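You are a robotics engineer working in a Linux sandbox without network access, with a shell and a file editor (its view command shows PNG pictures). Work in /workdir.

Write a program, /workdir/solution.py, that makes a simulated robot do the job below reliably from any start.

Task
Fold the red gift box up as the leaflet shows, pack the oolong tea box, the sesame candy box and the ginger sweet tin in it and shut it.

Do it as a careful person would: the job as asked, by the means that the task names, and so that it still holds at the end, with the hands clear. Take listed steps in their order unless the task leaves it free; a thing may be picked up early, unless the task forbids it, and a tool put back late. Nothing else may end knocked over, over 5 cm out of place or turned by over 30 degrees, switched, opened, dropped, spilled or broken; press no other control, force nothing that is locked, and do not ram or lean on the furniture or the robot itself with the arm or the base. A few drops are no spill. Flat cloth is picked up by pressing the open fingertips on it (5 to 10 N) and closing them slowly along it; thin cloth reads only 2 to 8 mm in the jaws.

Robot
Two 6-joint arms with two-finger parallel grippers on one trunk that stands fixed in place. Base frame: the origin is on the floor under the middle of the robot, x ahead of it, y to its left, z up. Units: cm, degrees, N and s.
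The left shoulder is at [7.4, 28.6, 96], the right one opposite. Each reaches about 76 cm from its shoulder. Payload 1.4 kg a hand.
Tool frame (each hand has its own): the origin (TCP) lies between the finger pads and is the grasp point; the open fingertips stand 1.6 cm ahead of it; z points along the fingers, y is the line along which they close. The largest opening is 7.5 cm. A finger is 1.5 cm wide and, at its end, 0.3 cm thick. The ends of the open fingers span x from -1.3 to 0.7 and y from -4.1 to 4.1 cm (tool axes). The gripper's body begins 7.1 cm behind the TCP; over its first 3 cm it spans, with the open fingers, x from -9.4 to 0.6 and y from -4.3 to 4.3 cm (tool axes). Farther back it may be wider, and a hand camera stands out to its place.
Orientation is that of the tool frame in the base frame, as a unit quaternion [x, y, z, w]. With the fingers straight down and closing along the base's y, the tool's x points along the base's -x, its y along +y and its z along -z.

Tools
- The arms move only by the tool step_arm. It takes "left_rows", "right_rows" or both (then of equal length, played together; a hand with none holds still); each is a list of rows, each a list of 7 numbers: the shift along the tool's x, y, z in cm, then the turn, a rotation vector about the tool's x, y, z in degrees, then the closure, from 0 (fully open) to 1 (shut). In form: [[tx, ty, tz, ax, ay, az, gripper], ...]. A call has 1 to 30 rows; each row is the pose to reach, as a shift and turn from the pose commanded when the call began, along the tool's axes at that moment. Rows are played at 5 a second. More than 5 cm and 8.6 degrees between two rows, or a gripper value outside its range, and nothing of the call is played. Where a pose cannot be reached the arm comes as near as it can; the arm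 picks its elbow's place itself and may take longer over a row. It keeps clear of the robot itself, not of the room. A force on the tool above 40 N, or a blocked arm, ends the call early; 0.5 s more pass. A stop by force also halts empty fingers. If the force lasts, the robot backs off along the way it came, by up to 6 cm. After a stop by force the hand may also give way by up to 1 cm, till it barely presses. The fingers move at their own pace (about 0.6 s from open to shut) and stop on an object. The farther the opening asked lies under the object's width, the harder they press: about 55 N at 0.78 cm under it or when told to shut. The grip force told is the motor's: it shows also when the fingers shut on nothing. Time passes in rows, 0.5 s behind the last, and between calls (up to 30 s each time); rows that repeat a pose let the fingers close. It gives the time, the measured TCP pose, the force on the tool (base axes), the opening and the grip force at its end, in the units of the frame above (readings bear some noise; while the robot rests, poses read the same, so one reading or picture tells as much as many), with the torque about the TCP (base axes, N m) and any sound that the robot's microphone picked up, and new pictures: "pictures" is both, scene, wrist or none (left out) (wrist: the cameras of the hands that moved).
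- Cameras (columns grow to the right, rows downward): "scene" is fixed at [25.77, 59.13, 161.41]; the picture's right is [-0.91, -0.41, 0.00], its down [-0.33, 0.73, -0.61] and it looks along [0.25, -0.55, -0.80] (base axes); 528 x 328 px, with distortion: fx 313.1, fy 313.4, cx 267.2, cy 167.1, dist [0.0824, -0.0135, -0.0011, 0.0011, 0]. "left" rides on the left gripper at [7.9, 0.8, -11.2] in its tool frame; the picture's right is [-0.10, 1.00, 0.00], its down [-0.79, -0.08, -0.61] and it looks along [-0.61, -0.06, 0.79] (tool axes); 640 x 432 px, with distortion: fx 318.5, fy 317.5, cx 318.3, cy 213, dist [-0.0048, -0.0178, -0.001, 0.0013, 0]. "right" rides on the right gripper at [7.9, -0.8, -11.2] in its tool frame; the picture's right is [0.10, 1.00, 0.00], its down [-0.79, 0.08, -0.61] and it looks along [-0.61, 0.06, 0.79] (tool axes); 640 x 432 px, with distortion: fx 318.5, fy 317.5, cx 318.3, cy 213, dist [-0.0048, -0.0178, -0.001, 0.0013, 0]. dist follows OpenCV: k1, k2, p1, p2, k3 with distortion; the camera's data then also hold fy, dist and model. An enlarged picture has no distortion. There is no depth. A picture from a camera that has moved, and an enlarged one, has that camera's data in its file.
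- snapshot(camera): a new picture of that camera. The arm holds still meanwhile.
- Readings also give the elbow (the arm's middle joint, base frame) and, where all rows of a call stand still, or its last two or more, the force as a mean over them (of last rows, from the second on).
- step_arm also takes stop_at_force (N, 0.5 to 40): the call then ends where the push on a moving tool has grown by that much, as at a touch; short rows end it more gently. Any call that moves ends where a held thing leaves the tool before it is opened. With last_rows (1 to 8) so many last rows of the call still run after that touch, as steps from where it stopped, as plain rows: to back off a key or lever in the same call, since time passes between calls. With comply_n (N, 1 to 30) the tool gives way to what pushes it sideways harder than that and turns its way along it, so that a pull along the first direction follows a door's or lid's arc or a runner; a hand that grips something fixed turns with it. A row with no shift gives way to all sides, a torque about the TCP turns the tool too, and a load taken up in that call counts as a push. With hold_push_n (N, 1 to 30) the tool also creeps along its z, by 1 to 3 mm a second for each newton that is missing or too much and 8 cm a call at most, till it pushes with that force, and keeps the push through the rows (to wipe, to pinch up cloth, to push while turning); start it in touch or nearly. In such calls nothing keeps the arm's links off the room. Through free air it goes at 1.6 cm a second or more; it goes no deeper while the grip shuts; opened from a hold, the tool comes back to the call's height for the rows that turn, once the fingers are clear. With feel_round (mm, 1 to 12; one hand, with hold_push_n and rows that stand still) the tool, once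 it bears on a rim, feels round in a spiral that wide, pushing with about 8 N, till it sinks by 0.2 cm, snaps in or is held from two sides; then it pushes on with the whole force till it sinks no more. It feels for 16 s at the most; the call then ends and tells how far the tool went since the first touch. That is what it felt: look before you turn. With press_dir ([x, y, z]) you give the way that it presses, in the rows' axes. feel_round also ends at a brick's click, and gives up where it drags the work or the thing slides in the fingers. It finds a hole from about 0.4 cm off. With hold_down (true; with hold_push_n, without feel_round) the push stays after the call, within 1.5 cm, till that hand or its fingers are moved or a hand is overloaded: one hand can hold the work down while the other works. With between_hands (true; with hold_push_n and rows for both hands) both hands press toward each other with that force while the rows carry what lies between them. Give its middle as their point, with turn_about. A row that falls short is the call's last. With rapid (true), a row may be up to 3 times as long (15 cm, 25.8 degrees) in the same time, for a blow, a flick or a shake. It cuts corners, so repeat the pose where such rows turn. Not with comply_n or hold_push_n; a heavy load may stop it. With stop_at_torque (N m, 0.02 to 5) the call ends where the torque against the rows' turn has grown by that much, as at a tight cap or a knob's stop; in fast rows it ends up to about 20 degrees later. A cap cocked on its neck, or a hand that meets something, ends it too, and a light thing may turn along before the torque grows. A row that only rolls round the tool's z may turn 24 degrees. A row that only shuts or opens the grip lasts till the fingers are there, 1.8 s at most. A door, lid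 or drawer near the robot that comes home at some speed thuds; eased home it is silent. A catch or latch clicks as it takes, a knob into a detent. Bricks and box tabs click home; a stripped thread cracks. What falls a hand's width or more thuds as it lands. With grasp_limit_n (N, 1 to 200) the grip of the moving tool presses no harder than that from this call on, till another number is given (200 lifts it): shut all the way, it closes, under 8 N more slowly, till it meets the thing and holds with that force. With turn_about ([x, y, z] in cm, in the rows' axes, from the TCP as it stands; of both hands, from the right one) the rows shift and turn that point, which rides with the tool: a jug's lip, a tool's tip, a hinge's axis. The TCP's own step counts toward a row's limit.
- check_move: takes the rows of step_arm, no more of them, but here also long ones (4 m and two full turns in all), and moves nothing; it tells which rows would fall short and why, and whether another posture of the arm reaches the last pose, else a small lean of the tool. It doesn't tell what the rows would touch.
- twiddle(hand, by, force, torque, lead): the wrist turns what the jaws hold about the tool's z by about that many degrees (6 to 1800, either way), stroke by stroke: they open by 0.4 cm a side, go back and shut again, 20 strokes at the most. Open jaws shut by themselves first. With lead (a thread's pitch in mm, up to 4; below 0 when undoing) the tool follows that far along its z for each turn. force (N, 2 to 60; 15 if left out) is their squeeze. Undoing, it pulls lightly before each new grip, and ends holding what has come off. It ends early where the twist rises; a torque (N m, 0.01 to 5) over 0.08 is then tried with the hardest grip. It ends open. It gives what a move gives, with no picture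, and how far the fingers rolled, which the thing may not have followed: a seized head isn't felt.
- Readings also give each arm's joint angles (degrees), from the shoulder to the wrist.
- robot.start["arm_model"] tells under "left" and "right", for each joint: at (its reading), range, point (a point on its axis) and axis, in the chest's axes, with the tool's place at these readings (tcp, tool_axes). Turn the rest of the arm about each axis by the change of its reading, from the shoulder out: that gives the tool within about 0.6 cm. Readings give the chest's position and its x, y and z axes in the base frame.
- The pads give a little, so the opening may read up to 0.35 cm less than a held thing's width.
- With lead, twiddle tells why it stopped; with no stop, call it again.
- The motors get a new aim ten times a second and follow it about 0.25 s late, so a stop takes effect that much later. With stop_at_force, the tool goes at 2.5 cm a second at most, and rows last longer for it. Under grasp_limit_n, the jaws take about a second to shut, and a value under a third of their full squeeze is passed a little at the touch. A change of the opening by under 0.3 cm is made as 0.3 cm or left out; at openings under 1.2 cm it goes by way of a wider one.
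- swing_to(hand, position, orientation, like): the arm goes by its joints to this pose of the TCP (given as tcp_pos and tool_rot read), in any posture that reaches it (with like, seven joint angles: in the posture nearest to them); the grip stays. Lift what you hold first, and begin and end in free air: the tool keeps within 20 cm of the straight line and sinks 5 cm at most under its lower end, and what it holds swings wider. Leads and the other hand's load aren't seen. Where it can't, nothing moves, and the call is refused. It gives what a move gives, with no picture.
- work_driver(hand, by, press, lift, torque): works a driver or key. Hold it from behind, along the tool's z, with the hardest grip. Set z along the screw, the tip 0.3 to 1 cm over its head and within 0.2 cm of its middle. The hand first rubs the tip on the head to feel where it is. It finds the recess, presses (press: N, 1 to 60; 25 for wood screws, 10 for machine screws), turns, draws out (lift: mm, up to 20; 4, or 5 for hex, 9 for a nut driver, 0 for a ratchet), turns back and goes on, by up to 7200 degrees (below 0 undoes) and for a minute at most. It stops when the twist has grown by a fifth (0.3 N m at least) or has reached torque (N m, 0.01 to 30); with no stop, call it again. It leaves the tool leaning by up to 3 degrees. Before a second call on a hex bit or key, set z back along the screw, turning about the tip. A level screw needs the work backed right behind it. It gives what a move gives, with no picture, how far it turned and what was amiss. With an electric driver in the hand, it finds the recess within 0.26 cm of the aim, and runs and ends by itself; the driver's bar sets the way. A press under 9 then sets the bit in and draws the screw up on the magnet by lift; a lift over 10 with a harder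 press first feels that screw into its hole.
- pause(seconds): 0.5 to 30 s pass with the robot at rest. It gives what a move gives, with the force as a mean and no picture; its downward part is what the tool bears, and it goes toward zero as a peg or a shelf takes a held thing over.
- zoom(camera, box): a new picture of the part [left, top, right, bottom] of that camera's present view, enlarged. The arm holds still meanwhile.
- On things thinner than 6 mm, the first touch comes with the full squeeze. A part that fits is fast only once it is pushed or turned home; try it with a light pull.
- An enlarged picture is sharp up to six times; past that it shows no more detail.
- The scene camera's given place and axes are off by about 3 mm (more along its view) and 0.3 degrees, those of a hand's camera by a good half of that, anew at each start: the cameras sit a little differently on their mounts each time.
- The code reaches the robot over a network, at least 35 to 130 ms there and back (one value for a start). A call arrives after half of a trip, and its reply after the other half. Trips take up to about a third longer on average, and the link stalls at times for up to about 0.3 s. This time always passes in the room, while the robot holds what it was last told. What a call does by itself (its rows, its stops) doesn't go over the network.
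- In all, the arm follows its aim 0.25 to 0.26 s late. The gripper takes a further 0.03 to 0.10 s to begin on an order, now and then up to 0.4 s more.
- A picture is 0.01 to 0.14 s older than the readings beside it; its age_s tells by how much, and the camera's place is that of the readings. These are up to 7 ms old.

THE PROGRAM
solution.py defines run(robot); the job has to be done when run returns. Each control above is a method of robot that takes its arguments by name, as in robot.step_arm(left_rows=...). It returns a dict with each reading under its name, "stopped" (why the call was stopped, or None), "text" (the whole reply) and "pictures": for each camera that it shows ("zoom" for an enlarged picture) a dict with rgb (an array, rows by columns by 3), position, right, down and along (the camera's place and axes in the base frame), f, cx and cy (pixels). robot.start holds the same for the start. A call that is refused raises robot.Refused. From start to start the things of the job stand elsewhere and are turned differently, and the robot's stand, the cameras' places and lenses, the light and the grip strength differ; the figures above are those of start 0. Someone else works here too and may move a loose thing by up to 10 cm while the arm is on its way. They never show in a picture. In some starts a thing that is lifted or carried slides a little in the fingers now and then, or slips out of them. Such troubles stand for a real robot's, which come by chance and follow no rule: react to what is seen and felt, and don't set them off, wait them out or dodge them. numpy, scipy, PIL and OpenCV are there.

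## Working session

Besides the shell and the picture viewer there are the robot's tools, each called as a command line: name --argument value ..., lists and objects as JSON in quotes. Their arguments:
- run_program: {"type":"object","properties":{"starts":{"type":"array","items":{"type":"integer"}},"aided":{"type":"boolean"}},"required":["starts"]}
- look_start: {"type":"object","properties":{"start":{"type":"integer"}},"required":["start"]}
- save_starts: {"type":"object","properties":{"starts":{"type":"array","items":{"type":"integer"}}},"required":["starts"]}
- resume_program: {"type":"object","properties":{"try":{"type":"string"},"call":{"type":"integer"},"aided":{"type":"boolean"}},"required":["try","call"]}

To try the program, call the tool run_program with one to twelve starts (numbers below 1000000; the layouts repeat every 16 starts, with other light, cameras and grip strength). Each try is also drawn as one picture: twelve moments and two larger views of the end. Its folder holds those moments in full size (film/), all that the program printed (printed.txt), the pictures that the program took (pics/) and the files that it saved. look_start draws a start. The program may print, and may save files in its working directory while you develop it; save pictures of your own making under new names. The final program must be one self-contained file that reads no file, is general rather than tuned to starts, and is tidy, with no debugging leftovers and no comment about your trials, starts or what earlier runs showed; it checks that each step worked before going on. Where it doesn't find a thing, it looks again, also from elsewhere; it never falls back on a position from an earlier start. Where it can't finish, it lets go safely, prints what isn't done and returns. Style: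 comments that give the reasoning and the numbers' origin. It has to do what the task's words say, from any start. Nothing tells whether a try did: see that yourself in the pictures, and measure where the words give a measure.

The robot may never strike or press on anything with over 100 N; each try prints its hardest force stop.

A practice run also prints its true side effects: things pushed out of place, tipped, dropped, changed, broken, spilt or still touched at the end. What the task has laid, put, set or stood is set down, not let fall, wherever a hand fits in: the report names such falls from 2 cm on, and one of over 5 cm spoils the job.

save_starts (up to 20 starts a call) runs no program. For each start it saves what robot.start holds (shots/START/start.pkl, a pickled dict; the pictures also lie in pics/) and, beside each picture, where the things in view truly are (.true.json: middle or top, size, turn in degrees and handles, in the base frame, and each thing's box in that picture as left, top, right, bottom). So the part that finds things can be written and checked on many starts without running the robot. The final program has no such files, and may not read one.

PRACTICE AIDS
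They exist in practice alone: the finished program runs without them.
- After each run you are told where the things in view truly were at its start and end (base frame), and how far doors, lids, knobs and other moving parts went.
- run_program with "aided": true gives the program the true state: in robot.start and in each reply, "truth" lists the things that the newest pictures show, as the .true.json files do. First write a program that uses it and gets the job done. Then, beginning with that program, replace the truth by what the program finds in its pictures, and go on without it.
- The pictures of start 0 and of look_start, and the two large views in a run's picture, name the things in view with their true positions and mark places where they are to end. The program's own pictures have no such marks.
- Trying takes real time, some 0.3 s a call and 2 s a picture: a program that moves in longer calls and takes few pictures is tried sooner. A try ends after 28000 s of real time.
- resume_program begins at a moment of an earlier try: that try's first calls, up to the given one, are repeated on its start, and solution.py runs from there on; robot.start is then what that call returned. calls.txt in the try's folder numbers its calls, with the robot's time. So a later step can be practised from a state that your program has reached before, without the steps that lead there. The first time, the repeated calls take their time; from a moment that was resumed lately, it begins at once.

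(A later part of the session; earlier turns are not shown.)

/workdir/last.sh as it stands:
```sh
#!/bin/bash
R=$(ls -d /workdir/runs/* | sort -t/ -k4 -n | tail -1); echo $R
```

run_program --starts '[14]' --aided true

```text
start 14: the program ran to its end; ended at 137 s after 72 calls; force stops 0; side effects: gift box is still touched; picture: runs/016_start14/film.png
truly, at the start (base frame, cm): red gift box middle [35.1, 17.5, 74.1], turned -98.0 degrees; oolong tea box middle [26.9, -28.1, 75.5], turned -78.0 degrees; red gift box inside top [35.5, 17.5, 74.3], turned -98.0 degrees; sesame candy box middle [34.4, -26.6, 75.3], turned -78.0 degrees; ginger sweet tin middle [42.0, -25.0, 75.3], turned -78.0 degrees; red gift box right front ear middle [23.8, 6.1, 74.1], turned to -0.0 degrees (shut 90.0, open 0.0); red gift box right outer wall middle [33.2, 3.9, 74.1], turned to 0.0 degrees (shut 90.0, open 0.0); gift tray middle [34.4, -26.6, 74.7], turned -78.0 degrees; red gift box right wall top middle [32.7, 0.2, 74.1], turned to 0.0 degrees (shut 90.0, open 0.0); red gift box right inner wall middle [32.2, -3.4, 74.1], turned to 0.0 degrees (shut 90.0, open 0.0); red gift box front wall middle [25.4, 18.9, 74.1], turned to 0.0 degrees (shut 90.0, open 0.0); red gift box right back ear middle [42.9, 3.5, 74.1], turned to 0.0 degrees (shut 90.0, open 0.0); red gift box back wall middle [44.8, 16.2, 74.1], turned to -0.0 degrees (shut 90.0, open 0.0); red gift box right lid wing middle [52.9, 3.2, 74.1], turned to 0.0 degrees (shut 90.0, open 0.0); red gift box left front ear middle [27.3, 31.6, 74.1], turned to -0.0 degrees (shut 90.0, open 0.0); red gift box left outer wall middle [37.0, 31.2, 74.1], turned to 0.0 degrees (shut 90.0, open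 0.0)
truly, at the end (base frame, cm): red gift box middle [35.1, 17.6, 74.1], turned -98.0 degrees; oolong tea box middle [26.9, -28.1, 75.5], turned -78.0 degrees; red gift box inside top [35.5, 17.5, 74.3], turned -98.0 degrees; ginger sweet tin middle [42.0, -25.0, 75.3], turned -78.0 degrees; red gift box left wall top middle [37.5, 34.9, 74.2], turned to 5.4 degrees (shut 90.0, open 0.0); red gift box left inner wall middle [38.0, 38.5, 74.5], turned to -1.6 degrees (shut 90.0, open 0.0); red gift box left outer wall middle [37.0, 31.2, 74.2], turned to 0.4 degrees (shut 90.0, open 0.0); red gift box right outer wall middle [33.2, 3.9, 74.2], turned to 0.0 degrees (shut 90.0, open 0.0); red gift box back wall middle [44.8, 16.2, 74.1], turned to -0.0 degrees (shut 90.0, open 0.0); red gift box front wall middle [25.4, 18.9, 74.2], turned to 0.0 degrees (shut 90.0, open 0.0); red gift box right back ear middle [43.0, 3.5, 74.2], turned to 0.0 degrees (shut 90.0, open 0.0); red gift box right wall top middle [32.7, 0.2, 74.2], turned to -0.0 degrees (shut 90.0, open 0.0); red gift box right front ear middle [23.8, 6.1, 74.2], turned to 0.0 degrees (shut 90.0, open 0.0); red gift box left front ear middle [27.3, 31.6, 74.2], turned to 0.0 degrees (shut 90.0, open 0.0); red gift box left back ear middle [46.4, 29.0, 74.2], turned to 0.0 degrees (shut 90.0, open 0.0); red gift box right inner wall middle [32.2, -3.4, 74.2], turned to -0.0 degrees (shut 90.0, open 0.0)
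truly, parts that move: red gift box right front ear turns from 90 (shut) to 0 (open) degrees: -0 at the start, -0 to -0 on the way, 0 at the end; red gift box right outer wall turns from 90 (shut) to 0 (open) degrees: 0 at the start, 0 to 0.1 on the way, 0 at the end; red gift box right wall top turns from 90 (shut) to 0 (open) degrees: 0 at the start, 0 to 0 on the way, -0 at the end; red gift box right inner wall turns from 90 (shut) to 0 (open) degrees: 0 at the start, 0 to 0 on the way, -0 at the end; red gift box front wall turns from 90 (shut) to 0 (open) degrees: 0 at the start, 0 to 0 on the way, 0 at the end; red gift box right back ear turns from 90 (shut) to 0 (open) degrees: 0 at the start, 0 to 0 on the way, 0 at the end; red gift box back wall turns from 90 (shut) to 0 (open) degrees: -0 at the start, -0 to -0 on the way, -0 at the end; red gift box right lid wing turns from 90 (shut) to 0 (open) degrees: 0 at the start, 0 to 0 on the way, 0 at the end
```

```bash
cd /workdir; R=$(./last.sh); cat $R/log.txt
```

```text
3 3 2 1 [[2.5, 0.9, 0.7], [4.8, 2.6, 2.3], [6.4, 4.1, 3.7], [7.7, 5.6, 5.1], [10.1, 7.5, 6.9], [0.2, -0.3, -0.0]]
   BOX [35.1, 17.6, 74.1] -98.0 0 {}
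3 3 4 1 [[2.5, 1.0, 0.8], [4.4, 3.3, 3.0], [5.5, 5.0, 4.6], [6.8, 7.0, 6.6], [7.5, 9.7, 9.2], [11.6, 12.7, 12.0]]
   BOX [35.1, 17.6, 74.1] -98.0 0 {'L outer': 0.7}
3 3 7 1 [[2.5, 1.5, 1.3], [2.7, 5.5, 5.2], [3.2, 8.2, 7.9], [4.2, 9.8, 9.5], [4.2, 14.9, 14.5], [4.8, 25.6, 14.8]]
   BOX [35.1, 17.6, 74.1] -98.0 0 {'L top': 7.1}
   BOX [35.1, 17.6, 74.1] -98.0 0 {'L inner': -1.6, 'L top': 5.4}
15 15 2 1 [[0.9, 8.5, 0.6], [3.5, 10.2, 1.9], [4.6, 11.9, 3.1], [6.3, 13.5, 4.3], [8.8, 15.3, 5.7], [11.9, 18.5, 8.0]]
   BOX [35.1, 17.6, 74.1] -98.0 0 {'L top': 7.0}
   BOX [35.1, 17.6, 74.1] -98.0 0 {'L inner': -1.6, 'L top': 5.4}
25 25 4 1 [[2.3, 11.2, 2.7], [5.3, 12.7, 3.7], [7.0, 14.1, 4.8], [9.3, 15.2, 5.5], [12.2, 17.0, 6.8], [16.4, 18.9, 8.2]]
   BOX [35.1, 17.6, 74.1] -98.0 0 {'L top': 7.2}
   BOX [35.1, 17.6, 74.1] -98.0 0 {'L inner': -1.6, 'L top': 5.5}
3 35 3 1 [[2.2, 8.7, 0.7], [4.7, 11.0, 2.5], [7.3, 12.7, 3.7], [10.0, 13.9, 4.6], [12.1, 14.2, 4.8], [15.7, 16.6, 6.5]]
   BOX [35.1, 17.6, 74.1] -98.0 0 {'L top': 7.3}
   BOX [35.1, 17.6, 74.1] -98.0 0 {'L inner': -1.6, 'L top': 5.4}
15 15 4 0 [[13.0, 18.5, 8.0]]
   BOX [35.1, 17.6, 74.1] -98.0 0 {'L outer': 0.6, 'L top': 7.6}
   BOX [35.1, 17.6, 74.1] -98.0 0 {'L inner': -1.6, 'L top': 5.4}
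3 3 4 0 [[11.1, 20.5, 9.6]]
   BOX [35.1, 17.6, 74.1] -98.0 0 {'L outer': 0.6, 'L top': 7.5}
   BOX [35.1, 17.6, 74.1] -98.0 0 {'L inner': -1.6, 'L top': 5.4}
```

```bash
cd /workdir && ls && cat lib0.py
```

```text
__pycache__
all_scene.png
dump.py
e1.py
e2.py
e3.py
e4.py
e5.py
geo.py
kin.py
last.sh
lay.py
leaf_all.png
lib0.py
mk.sh
model0.py
mos.py
pics
rect.png
rect.py
runs
shots
solution.py
start0
t1.py
top.py
v.png
import numpy as np,pickle,cv2
from scipy.spatial.transform import Rotation as Rot
np.set_printoptions(precision=2,suppress=True,linewidth=200)
LOG=open('log.txt','w')
def log(*a): print(*a,file=LOG,flush=True)
def rot(axis,deg):
    a=np.asarray(axis,float);return Rot.from_rotvec(a/np.linalg.norm(a)*np.radians(deg)).as_matrix()
def frame(z,x):
    z=np.asarray(z,float);z=z/np.linalg.norm(z);x=np.asarray(x,float);x=x-z*(x@z);x/=np.linalg.norm(x)
    return np.c_[x,np.cross(z,x),z]
DOWN=np.diag([-1.,1,-1])
def rv(R): return np.degrees(Rot.from_matrix(R).as_rotvec())
ARM0={'left': {'at': [43.65, 16.61, 0.0, 78.69, 84.42, 89.61, 43.48], 'range': [[-148.0, 173.0], [-88.0, 118.0], [0.0, 0.0], [2.0, 175.0], [-88.0, 88.0], [2.0, 178.0], [-118.0, 118.0]], 'point': [[6.0, 30.0, -4.09], [7.45, 28.62, 0.0], [7.45, 28.62, 0.0], [12.91, 23.41, 25.3], [30.96, 6.19, 29.01], [33.85, 3.44, 21.63], [30.99, 6.13, 18.08]], 'axis': [[0.0, 0.0, -1.0], [0.6902, 0.7236, 0.0], [0.0, 0.0, 0.0], [0.6902, 0.7236, 0.0], [0.6902, 0.7236, 0.0], [0.7236, -0.6902, 0.0049], [0.0011, 0.0083, 1.0]], 'slides': [False, False, False, False, False, False, False], 'tcp': [26.57, 6.04, 4.98], 'tool_axes': [[-1.0, 0.0029, 0.0011], [0.0029, 1.0, -0.0083], [-0.0011, -0.0083, -1.0]]}, 'right': {'at': [-45.22, 3.56, 0.0, 102.3, 73.73, 90.54, -45.15], 'range': [[-148.0, 173.0], [-88.0, 118.0], [0.0, 0.0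], [2.0, 175.0], [-88.0, 88.0], [2.0, 178.0], [-118.0, 118.0]], 'point': [[6.0, -30.0, -4.09], [7.41, -31.42, 0.0], [7.41, -31.42, 0.0], [8.57, -32.58, 26.35], [26.32, -50.47, 25.42], [29.14, -53.32, 18.05], [26.35, -50.55, 14.49]], 'axis': [[0.0, 0.0, 1.0], [0.7098, 0.7044, 0.0], [0.0, 0.0, 0.0], [0.7098, 0.7044, 0.0], [0.7098, 0.7044, 0.0], [-0.7044, 0.7098, -0.0071], [-0.0017, -0.0117, -0.9999]], 'slides': [False, False, False, False, False, False, False], 'tcp': [21.93, -50.7, 1.4], 'tool_axes': [[-1.0, 0.0013, 0.0017], [0.0013, 0.9999, -0.0117], [-0.0017, -0.0117, -0.9999]]}}
class Arm:
    J=[0,1,3,4,5,6]
    def __init__(s,start,h):
        m=start.get('arm_model',ARM0)[h]; c=np.array(start['chest position'])
        s.at=np.array(m['at'])[s.J]; s.rng=np.array(m['range'])[s.J]
        s.pt=np.array(m['point'])[s.J]+c; s.ax=np.array(m['axis'])[s.J]
        s.tcp=np.array(m['tcp'])+c; s.R0=np.array(m['tool_axes']).T
    def fk(s,q,full=False):
        R=np.eye(3);t=np.zeros(3);P=[];A=[]
        for i in range(6):
            P.append(R@s.pt[i]+t);A.append(R@s.ax[i])
            Ri=rot(s.ax[i],q[i]-s.at[i]); t=t+R@(s.pt[i]-Ri@s.pt[i]); R=R@Ri
        p=R@s.tcp+t
        return (p,R@s.R0,np.array(P),np.array(A)) if full else (p,R@s.R0)
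    def ik(s,p,R,q0=None,it=60):
        q=np.array(s.at if q0 is None else q0,float)
        for _ in range(it):
            pp,RR,P,A=s.fk(q,True)
            e=np.r_[p-pp,20*Rot.from_matrix(R@RR.T).as_rotvec()]
            if np.abs(e).max()<1e-2:break
            Jm=np.r_[np.cross(A,pp-P).T,20*A.T]
            d=np.degrees(Jm.T@np.linalg.solve(Jm@Jm.T+1.0*np.eye(6),e))
            q=np.clip(q+d*min(1,25/np.abs(d).max()),s.rng[:,0],s.rng[:,1])
        return q,np.linalg.norm(e)
class Bot:
    def __init__(s,robot):
        s.rb=robot; s.r=robot.start; s.cmd={};s.g={};s.truth={};s.rec=[]
        for h in('left','right'):
            s.cmd[h]=s.pose(h); s.g[h]=float(np.clip(1-s.r[h+'_width']/7.5,0,1))
        s.note(s.r); s.arm={h:Arm(s.r,h) for h in s.cmd}; s.scene=None
    def q(s,h): return np.array(s.r[h+'_joint angles'])[Arm.J]
    def note(s,r):
        for t in r.get('truth',[]) or []:
            s.truth[t['name'].replace('red gift box ','')]=dict(t,t=r.get('t') or s.r['t'])
    def pose(s,h): return np.array(s.r[h+'_tcp_pos']),Rot.from_quat(s.r[h+'_tool_rot']).as_matrix()
    def force(s,h): return np.array(s.r[h+'_force'])
    def rows(s,h,wps,v,w):
        p,R=s.cmd[h];g=s.g[h];out=[]
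        for wp in wps:
            p1=p if wp[0] is None else np.array(wp[0],float);R1=R if len(wp)<2 or wp[1] is None else wp[1];g1=g if len(wp)<3 or wp[2] is None else wp[2]
            d=rv(R.T@R1);n=max(1,int(np.ceil(max(np.linalg.norm(p1-p)/v,np.linalg.norm(d)/w))))
            for i in range(1,n+1): out.append((p+(p1-p)*i/n,R@Rot.from_rotvec(np.radians(d)*i/n).as_matrix(),g1))
            p,R,g=p1,R1,g1
        return out
    def go(s,left=None,right=None,v=3.,w=8.,tag='',**kw):
        P={h:s.rows(h,x,v,w) for h,x in(('left',left),('right',right)) if x is not None}
        for h in P:
            q=s.q(h);told=0
            for i,(p,R,g) in enumerate(P[h]):
                q,e=s.arm[h].ik(p,R,q)
                if e>.1:
                    told or log('  UNREACH',tag,h,i,p,'e',round(e,2),q.round(0));told=1; pp,RR=s.arm[h].fk(np.clip(q,s.arm[h].rng[:,0]+1,s.arm[h].rng[:,1]-1));P[h][i]=(pp,RR,g)
        n=max(len(x) for x in P.values())
        for h in P:P[h]+=[P[h][-1]]*(n-len(P[h]))
        pic=kw.pop('pictures',None)
        for k in range(0,n,30):
            a=dict(kw)
            for h in P:
                p0,R0=s.cmd[h]
                a[h+'_rows']=[[*map(float,R0.T@(p-p0)),*map(float,rv(R0.T@R)),float(g)] for p,R,g in P[h][k:k+30]]
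            if pic and k+30>=n:a['pictures']=pic
            s.r=s.rb.step_arm(**a);s.note(s.r)
            for h in P:
                p,R,g=P[h][k:k+30][-1];s.cmd[h]=(p,R);s.g[h]=g
            if s.r['stopped']:
                log('  STOP',s.r['stopped'])
                for h in P:s.cmd[h]=s.pose(h)
                break
        for h in P if tag else ():
            p,R=s.pose(h)
            log(tag,'t',s.r['t'],h[0],'at',p,'err',p-s.cmd[h][0],rv(R@s.cmd[h][1].T).round(1),'F',s.force(h),'w',s.r[h+'_width'])
        extra=[l for l in s.r['text'].split('\n') if not l.startswith(('left_','right_','chest','t:','left joints','right joints','stopped'))]
        if extra: log('   ',extra)
        if 'out of reach' in s.r['text']:
            for h in P:s.cmd[h]=s.pose(h)
        return s.r
    def fly(s,h,tgt,**kw):
        q0=s.arm[h].ik(*s.cmd[h],s.q(h))[0];q1,e=s.arm[h].ik(tgt[0],tgt[1],q0)
        if e>.1: log('  FLY UNREACH',h,e,q1.round(0));q1=np.clip(q1,s.arm[h].rng[:,0]+1,s.arm[h].rng[:,1]-1)
        n=int(np.abs(q1-q0).max()/5)+1
        return [(*s.arm[h].fk(q0+(q1-q0)*i/n),tgt[2] if len(tgt)>2 else None) for i in range(1,n+1)]
    def snap(s,cam):
        r=s.rb.snapshot(camera=cam);s.note(r);return r['pictures'][cam]
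    def zoom_at(s,P,half,cam='scene',save=None):
        if s.scene is None: s.scene=s.rb.start['pictures'].get('scene') if 'arm_model' in s.rb.start else s.snap('scene')
        c=s.scene
        d=np.array(P)-c['position'];z=d@c['along'];u=c['f']*(d@c['right'])/z+c['cx'];v=c['f']*(d@c['down'])/z+c['cy']
        k=c['f']*half/z
        r=s.rb.zoom(camera=cam,box=[max(0,int(u-k*1.6)),max(0,int(v-k)),min(528,int(u+k*1.6)),min(328,int(v+k))]);s.note(r)
        return r['pictures']['zoom']
    def ang(s):
        t=max(x['t'] or 0 for x in s.truth.values())
        b=s.truth['red gift box']
        log('   BOX',b['centre'],b['yaw'],b.get('tilt'),{k.replace('left','L').replace('right','R').replace(' wall',''):x['now'] for k,x in s.truth.items() if 'now' in x and abs(x['now'])>.4 and x['t']>=t-.6})
    def bx(s):
        b=s.truth['red gift box'];R=rot([0,0,1],b['yaw']);c=np.array([*b['centre'][:2],74.0])
        return c,R
def tiltdir(az,t):
    return np.array([np.sin(np.radians(t))*np.cos(np.radians(az)),np.sin(np.radians(t))*np.sin(np.radians(az)),-np.cos(np.radians(t))])
def mkT(b):
    c,Rb=b.bx()
    def T(tip,R,g=None):
        Rw=Rb@R; return (c+Rb@np.array(tip,float)-1.6*Rw[:,2],Rw,g)
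    return T
def look(b,cams=('scene',)):
    for c in cams:b.snap(c)
    b.ang()
KP=np.array([80,80,80,10,10,10.])
def push(b,h,wp,F):
    """command that makes the tool at pose wp press with world force F (N) at the tip"""
    a=b.arm[h];q,e=a.ik(wp[0],wp[1],b.q(h));p,R,P,A=a.fk(q,True)
    tip=p+1.6*R[:,2]
    dq=np.degrees((np.cross(A,tip-P)@np.array(F,float))/100/KP)
    p2,R2=a.fk(q+dq)
    return (wp[0]+p2-p,R2@R.T@wp[1],wp[2])
def mkT(b):
    c,Rb=b.bx()
    def T(tip,R,g=None,off=(0,0,1.6),F=None,h=None):
        Rw=Rb@R; wp=(c+Rb@np.array(tip,float)-Rw@np.array(off,float),Rw,g)
        return wp if F is None else push(b,h,wp,Rb@np.array(F,float))
    return T
```

```bash
cd /workdir && cat model0.py && cat e5.py && cat mk.sh last.sh mos.py && cat t1.py && python3 lay.py
```

```text
import numpy as np,cv2
from scipy.spatial.transform import Rotation as Rot
def mirror(P): return [(-x,y) for x,y in P][::-1]
def sym(P): return P+mirror(P)
OUT=[(0,-12.15),(.5,-12.3),(.85,-12.65),(1.0,-13.2),(10.1,-13.2),(10.1,-13.0),(13.6,-12.75),(16.05,-11.4),(16.05,-7.1),(15.7,-6.75),(10.3,-6.75),(10.3,-6.55),(17.25,-6.55),(17.25,-6.15),(24.55,-5.85),(24.55,5.85),(17.25,6.15),(17.25,6.55),(10.3,6.55),(10.3,6.75),(15.7,6.75),(16.05,7.1),(16.05,11.45),(13.6,12.8),(10.1,13.05),(10.1,13.3),(9.3,13.4),(10.7,13.8),(12.2,14.8),(13.8,16.7),(15.15,18.8),(15.15,23.0),(9.35,25.1),(9.35,25.8),(8.85,25.8),(8.85,29.6),(8.67,30.52),(8.15,31.3),(7.37,31.82),(6.45,32.0)]
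OUT=np.array(sym(OUT)[:-1])
def project(c,P):
    d=P-c['position'];z=d@c['along'];x=d@c['right']/z;y=d@c['down']/z
    if c.get('dist') is not None:
        k1,k2,p1,p2,k3=c['dist'];r2=x*x+y*y;k=1+r2*(k1+r2*(k2+r2*k3))
        x,y=x*k+2*p1*x*y+p2*(r2+2*x*x),y*k+p1*(r2+2*y*y)+2*p2*x*y
    return np.stack([c['f']*x+c['cx'],c.get('fy',c['f'])*y+c['cy']],-1)
def run(robot):
    b=Bot(robot);T=mkT(b)
    RH=frame(tiltdir(160,40),[0,-1,0])
    def L(x,z,F=None,t=15):
        RL=frame(tiltdir(0,t),[0,-1,0]); s=-np.sign(RL[0,1])
        return T([x,0,z],RL,0,(0,s*3.8,1.6),F,'left')
    b.go(left=b.fly('left',L(-26.5,4)))
    b.go(right=b.fly('right',T([3,0,6],RH,1)))
    b.go(right=[T([3,0,.6],RH,1)])
    b.go(right=[T([3,0,.6],RH,1,F=[0,0,-14],h='right')],v=.5)
    A=lambda:[b.truth[k]['now'] for k in('left outer wall','left wall top','left inner wall')]
    for t0,t1,N,steps in[(3,3,2,1),(3,3,4,1),(3,3,7,1),(15,15,2,1),(25,25,4,1),(3,35,3,1),(15,15,4,0),(3,3,4,0)]:
        T=mkT(b);out=[]
        b.go(left=[L(-26.5,2,t=t0),L(-26,.1,t=t0),L(-26,.1,[0,0,-2.5],t0)],v=1)
        b.go(left=[L(-24.6,.1,[1.5,0,-2],t0),L(-24.6,.1,[N,0,-1.5],t0)],v=.4)
        W=[]
        for a in(4,8,11,14,18,24):
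            c,s_=np.cos(np.radians(a)),np.sin(np.radians(a))
            W.append(L(-10.33-14.25*c+a*.02,.1+14.25*s_,[N*c+s_,0,-N*s_+c],t0+(t1-t0)*min(1,a/14)))
            if steps:
                b.go(left=W[-1:],v=.4,pictures='wrist');out.append(A())
                if A()[0]<.5 and A()[1]<3:break
        if not steps: b.go(left=W,v=1.5,pictures='wrist');out.append(A())
        log(t0,t1,N,steps,out)
        b.go(left=[L(-28,4,t=t1)],v=1.5,pictures='wrist');b.ang()
        if A()[0]>3 or A()[1]>3: 
            b.go(left=[L(-27,12,t=5),L(-22,12,t=5),L(-22,.3,t=5),L(-22,.3,[0,0,-4],t=5),L(-22,6,t=5)],v=2,pictures='wrist');b.ang()
#!/bin/bash
cat "$@" > solution.py
python3 -m py_compile solution.py
#!/bin/bash
R=$(ls -d /workdir/runs/* | sort -t/ -k4 -n | tail -1); echo $R
import sys,glob
from PIL import Image,ImageDraw
# usage: mos.py cols width files...
c=int(sys.argv[1]);w=int(sys.argv[2]);F=sys.argv[3:]
h=int(w*.66);W=Image.new('RGB',(w*c,h*((len(F)+c-1)//c)))
for i,f in enumerate(F):
    im=Image.open(f);im=im.resize((w,int(im.size[1]*w/im.size[0])),Image.LANCZOS);ImageDraw.Draw(im).text((3,3),f.split('/')[-1][:-4],fill=(0,255,255))
    W.paste(im,(w*(i%c),h*(i//c)))
W.save('v.png')
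import pickle,sys
from model0 import *
from scipy.optimize import least_squares
from scipy.ndimage import map_coordinates
np.set_printoptions(precision=2,suppress=True,linewidth=200)
O=pickle.load(open(sys.argv[1],'rb'))
c0=np.array([36.2,15.2,74.28]);R0=Rot.from_euler('z',-87,degrees=True).as_matrix()
pts=[];tan=[]
for a,b in zip(OUT,np.roll(OUT,-1,0)):
    L=np.linalg.norm(b-a)
    if L<1.2 or (abs(abs(a[1])-6.65)<.12 and abs(abs(b[1])-6.65)<.12):continue
    for t in np.arange(.3,L-.29,.4): pts.append(a+(b-a)*t/L);tan.append((b-a)/L)
pts=np.c_[pts,np.zeros(len(pts))]@R0.T+c0;tan=np.c_[tan,np.zeros(len(tan))]@R0.T
nrm=np.cross(tan,[0,0,1])
for i,r in enumerate(O):
    c=r['pictures']['left'];im=c['rgb'].astype(float)
    tcp=np.array(r['left_tcp_pos'])
    g=cv2.GaussianBlur(im[...,1],(0,0),.7);rr=cv2.GaussianBlur(im[...,0],(0,0),.7)
    P0=pts.copy(); P0[((c['position']-pts)*nrm).sum(1)>0,2]=74.0
    def cam(x):
        R=Rot.from_rotvec(np.radians(x[3:])).as_matrix();d=dict(c)
        for k in('right','down','along'):d[k]=R@c[k]
        d['position']=tcp+x[:3]+R@(c['position']-tcp);return d
    x=np.zeros(6)
    for W in(30,20,12,8,4,3,3):
        cc=cam(x);u=project(cc,P0);n=project(cc,P0+.05*nrm)-u;t=project(cc,P0+.05*tan)-u;t/=np.linalg.norm(t,axis=1)[:,None];n-=t*(n*t).sum(1)[:,None];n/=np.linalg.norm(n,axis=1)[:,None]
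        s=np.arange(-W-3,W+3.01,.5);S=u[:,None]+n[:,None]*s[None,:,None]
        G=map_coordinates(g,[S[...,1],S[...,0]],order=1);RR=map_coordinates(rr,[S[...,1],S[...,0]],order=1)
        D=G[:,7:-5]-G[:,5:-7];ok=((RR[:,:-12]>1.9*G[:,:-12])&(G[:,12:]>80)&(RR[:,12:]>1.1*G[:,12:]))
        D=D*ok;k=D.argmax(1);good=(D.max(1)>8)&((P0-cc['position'])@cc['along']>3)
        tgt=u+n*s[6:-6][k][:,None]
        f=lambda x:np.r_[((project(cam(x),P0)-tgt)*n).sum(1)[good],x[:3]*.3,x[3:]*.1]
        x=least_squares(f,x,loss='cauchy',f_scale=max(.7,W/5)).x
    print(i,tcp,good.sum(),'res',np.median(np.abs(f(x))).round(2),'dpos',x[:3],'drot',x[3:])
    v=c['rgb'].copy()
    for q in project(cam(x),P0)[good]:cv2.circle(v,tuple(np.round(q).astype(int)),1,(0,255,255),-1)
    cv2.imwrite(f'/tmp/f{i}.png',v[...,::-1])
0 [48.0, 7.3, 74.1] [20.6, 12.8, 0.3] -5.0 tray [48.2, -30.6, 74.7] 125.0 oo [54.4, -26.2, 75.5] [11.5, 4.6, 2.2] 125.0 chest [0.01, -0.0, 96.02] cam [ 25.77  59.13 161.41] 313.1 [26.57, 6.04, 100.97] [21.93, -50.7, 97.4] []
1 [33.3, 17.7, 74.1] [20.6, 12.8, 0.3] -101.0 tray None None oo [49.1, -23.4, 75.5] [11.5, 4.6, 2.2] 18.0 chest [-0.01, 0.01, 96.0] cam [ 22.92 -62.87 166.54] 303.1 [29.56, 15.6, 98.28] [33.23, -51.8, 95.52] []
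2 [37.0, 13.0, 74.1] [20.6, 12.8, 0.3] -45.0 tray [42.8, -26.3, 74.7] -164.0 oo [40.7, -19.0, 75.5] [11.5, 4.6, 2.2] -164.0 chest [0.01, 0.0, 96.01] cam [ 12.83  73.25 142.23] 384.2 [32.61, 7.96, 95.35] [31.04, -24.35, 95.33] []
3 [49.9, 13.1, 74.1] [20.6, 12.8, 0.3] 10.0 tray [49.0, -11.1, 74.7] 102.0 oo [56.5, -9.6, 75.5] [11.5, 4.6, 2.2] 102.0 chest [-0.01, -0.0, 95.99] cam [-24.94 -69.99 233.23] 438.8 [29.76, 14.99, 101.9] [33.21, -51.9, 95.35] []
4 [36.2, 15.2, 74.1] [20.6, 12.8, 0.3] -87.0 tray None None oo [56.4, -20.7, 75.5] [11.5, 4.6, 2.2] 97.0 chest [0.01, -0.0, 95.99] cam [ 35.27 -71.89 157.41] 438.8 [30.54, 13.32, 99.03] [24.95, -47.79, 98.16] []
5 [40.8, 11.5, 74.1] [20.6, 12.8, 0.3] -77.0 tray [39.8, -28.9, 74.7] 5.0 oo [40.5, -36.4, 75.5] [11.5, 4.6, 2.2] 5.0 chest [0.01, -0.01, 96.0] cam [ 37.07  56.04 161.02] 322.3 [27.15, 3.32, 95.29] [27.56, -18.86, 102.05] []
6 [37.0, 29.0, 74.1] [20.6, 12.8, 0.3] -52.0 tray None None oo [58.6, -10.9, 75.5] [11.5, 4.6, 2.2] 132.0 chest [0.01, -0.01, 96.0] cam [ 23.49  78.65 160.23] 282.1 [30.0, 14.74, 97.93] [28.39, -43.21, 100.31] []
7 [42.9, 9.0, 74.1] [20.6, 12.8, 0.3] -133.0 tray [38.8, -25.5, 74.7] 133.0 oo [44.4, -20.3, 75.5] [11.5, 4.6, 2.2] 133.0 chest [0.0, -0.0, 96.0] cam [-21.81  89.66 223.1 ] 438.8 [32.55, 7.73, 95.31] [32.97, -21.63, 95.33] []
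8 [33.4, 21.9, 74.1] [20.6, 12.8, 0.3] -66.0 tray [39.2, -17.7, 74.7] 104.0 oo [46.5, -15.9, 75.5] [11.5, 4.6, 2.2] 104.0 chest [0.03, -0.01, 96.0] cam [ 20.09  86.43 146.22] 390.6 [35.22, 17.98, 95.24] [30.59, -13.2, 95.29] []
9 [43.3, 26.1, 74.1] [20.6, 12.8, 0.3] -74.0 tray [39.8, -17.7, 74.7] 48.0 oo [45.5, -22.7, 75.5] [11.5, 4.6, 2.2] 48.0 chest [-0.0, 0.01, 95.99] cam [  5.65  73.14 146.05] 356.6 [34.27, 19.67, 95.21] [31.81, -9.75, 95.27] []
10 [39.4, 20.8, 74.1] [20.6, 12.8, 0.3] -57.0 tray [33.1, -26.5, 74.7] 5.0 oo [33.8, -34.1, 75.5] [11.5, 4.6, 2.2] 5.0 chest [0.01, -0.03, 95.98] cam [  9.77  76.26 142.79] 368.2 [31.35, 11.84, 95.34] [30.57, -13.41, 95.39] []
11 [44.5, 5.3, 74.1] [20.6, 12.8, 0.3] -53.0 tray [56.1, -29.0, 74.7] 87.0 oo [63.7, -29.4, 75.5] [11.5, 4.6, 2.2] 87.0 chest [-0.01, -0.0, 95.99] cam [ 40.86  70.46 143.64] 336.7 [32.44, 7.58, 95.39] [37.81, -27.84, 95.31] []
12 [44.1, 18.2, 74.1] [20.6, 12.8, 0.3] -86.0 tray None None oo [64.2, -31.3, 75.5] [11.5, 4.6, 2.2] 14.0 chest [0.01, 0.0, 95.98] cam [ 14.43  65.84 152.05] 300.7 [30.56, 13.6, 97.99] [25.4, -47.43, 100.35] []
13 [48.8, 13.0, 74.1] [20.6, 12.8, 0.3] -32.0 tray [42.7, -16.0, 74.7] -95.0 oo [35.1, -15.4, 75.5] [11.5, 4.6, 2.2] -95.0 chest [-0.01, 0.0, 96.0] cam [ 54.02  83.46 143.21] 345.3 [31.17, 11.97, 95.41] [34.43, -19.16, 95.33] []
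14 [35.1, 17.5, 74.1] [20.6, 12.8, 0.3] -98.0 tray [34.4, -26.6, 74.7] -78.0 oo [26.9, -28.1, 75.5] [11.5, 4.6, 2.2] -78.0 chest [0.01, 0.0, 95.99] cam [ 27.38  64.27 161.97] 309.0 [26.88, 4.67, 95.3] [34.81, -18.65, 95.23] []
15 [48.7, 10.7, 74.1] [20.6, 12.8, 0.3] 4.0 tray None None oo [50.7, -26.3, 75.5] [11.5, 4.6, 2.2] 30.0 chest [0.01, 0.0, 95.99] cam [ 44.1   71.35 155.29] 301.4 [31.49, 10.92, 98.51] [24.31, -47.79, 100.63] []
```

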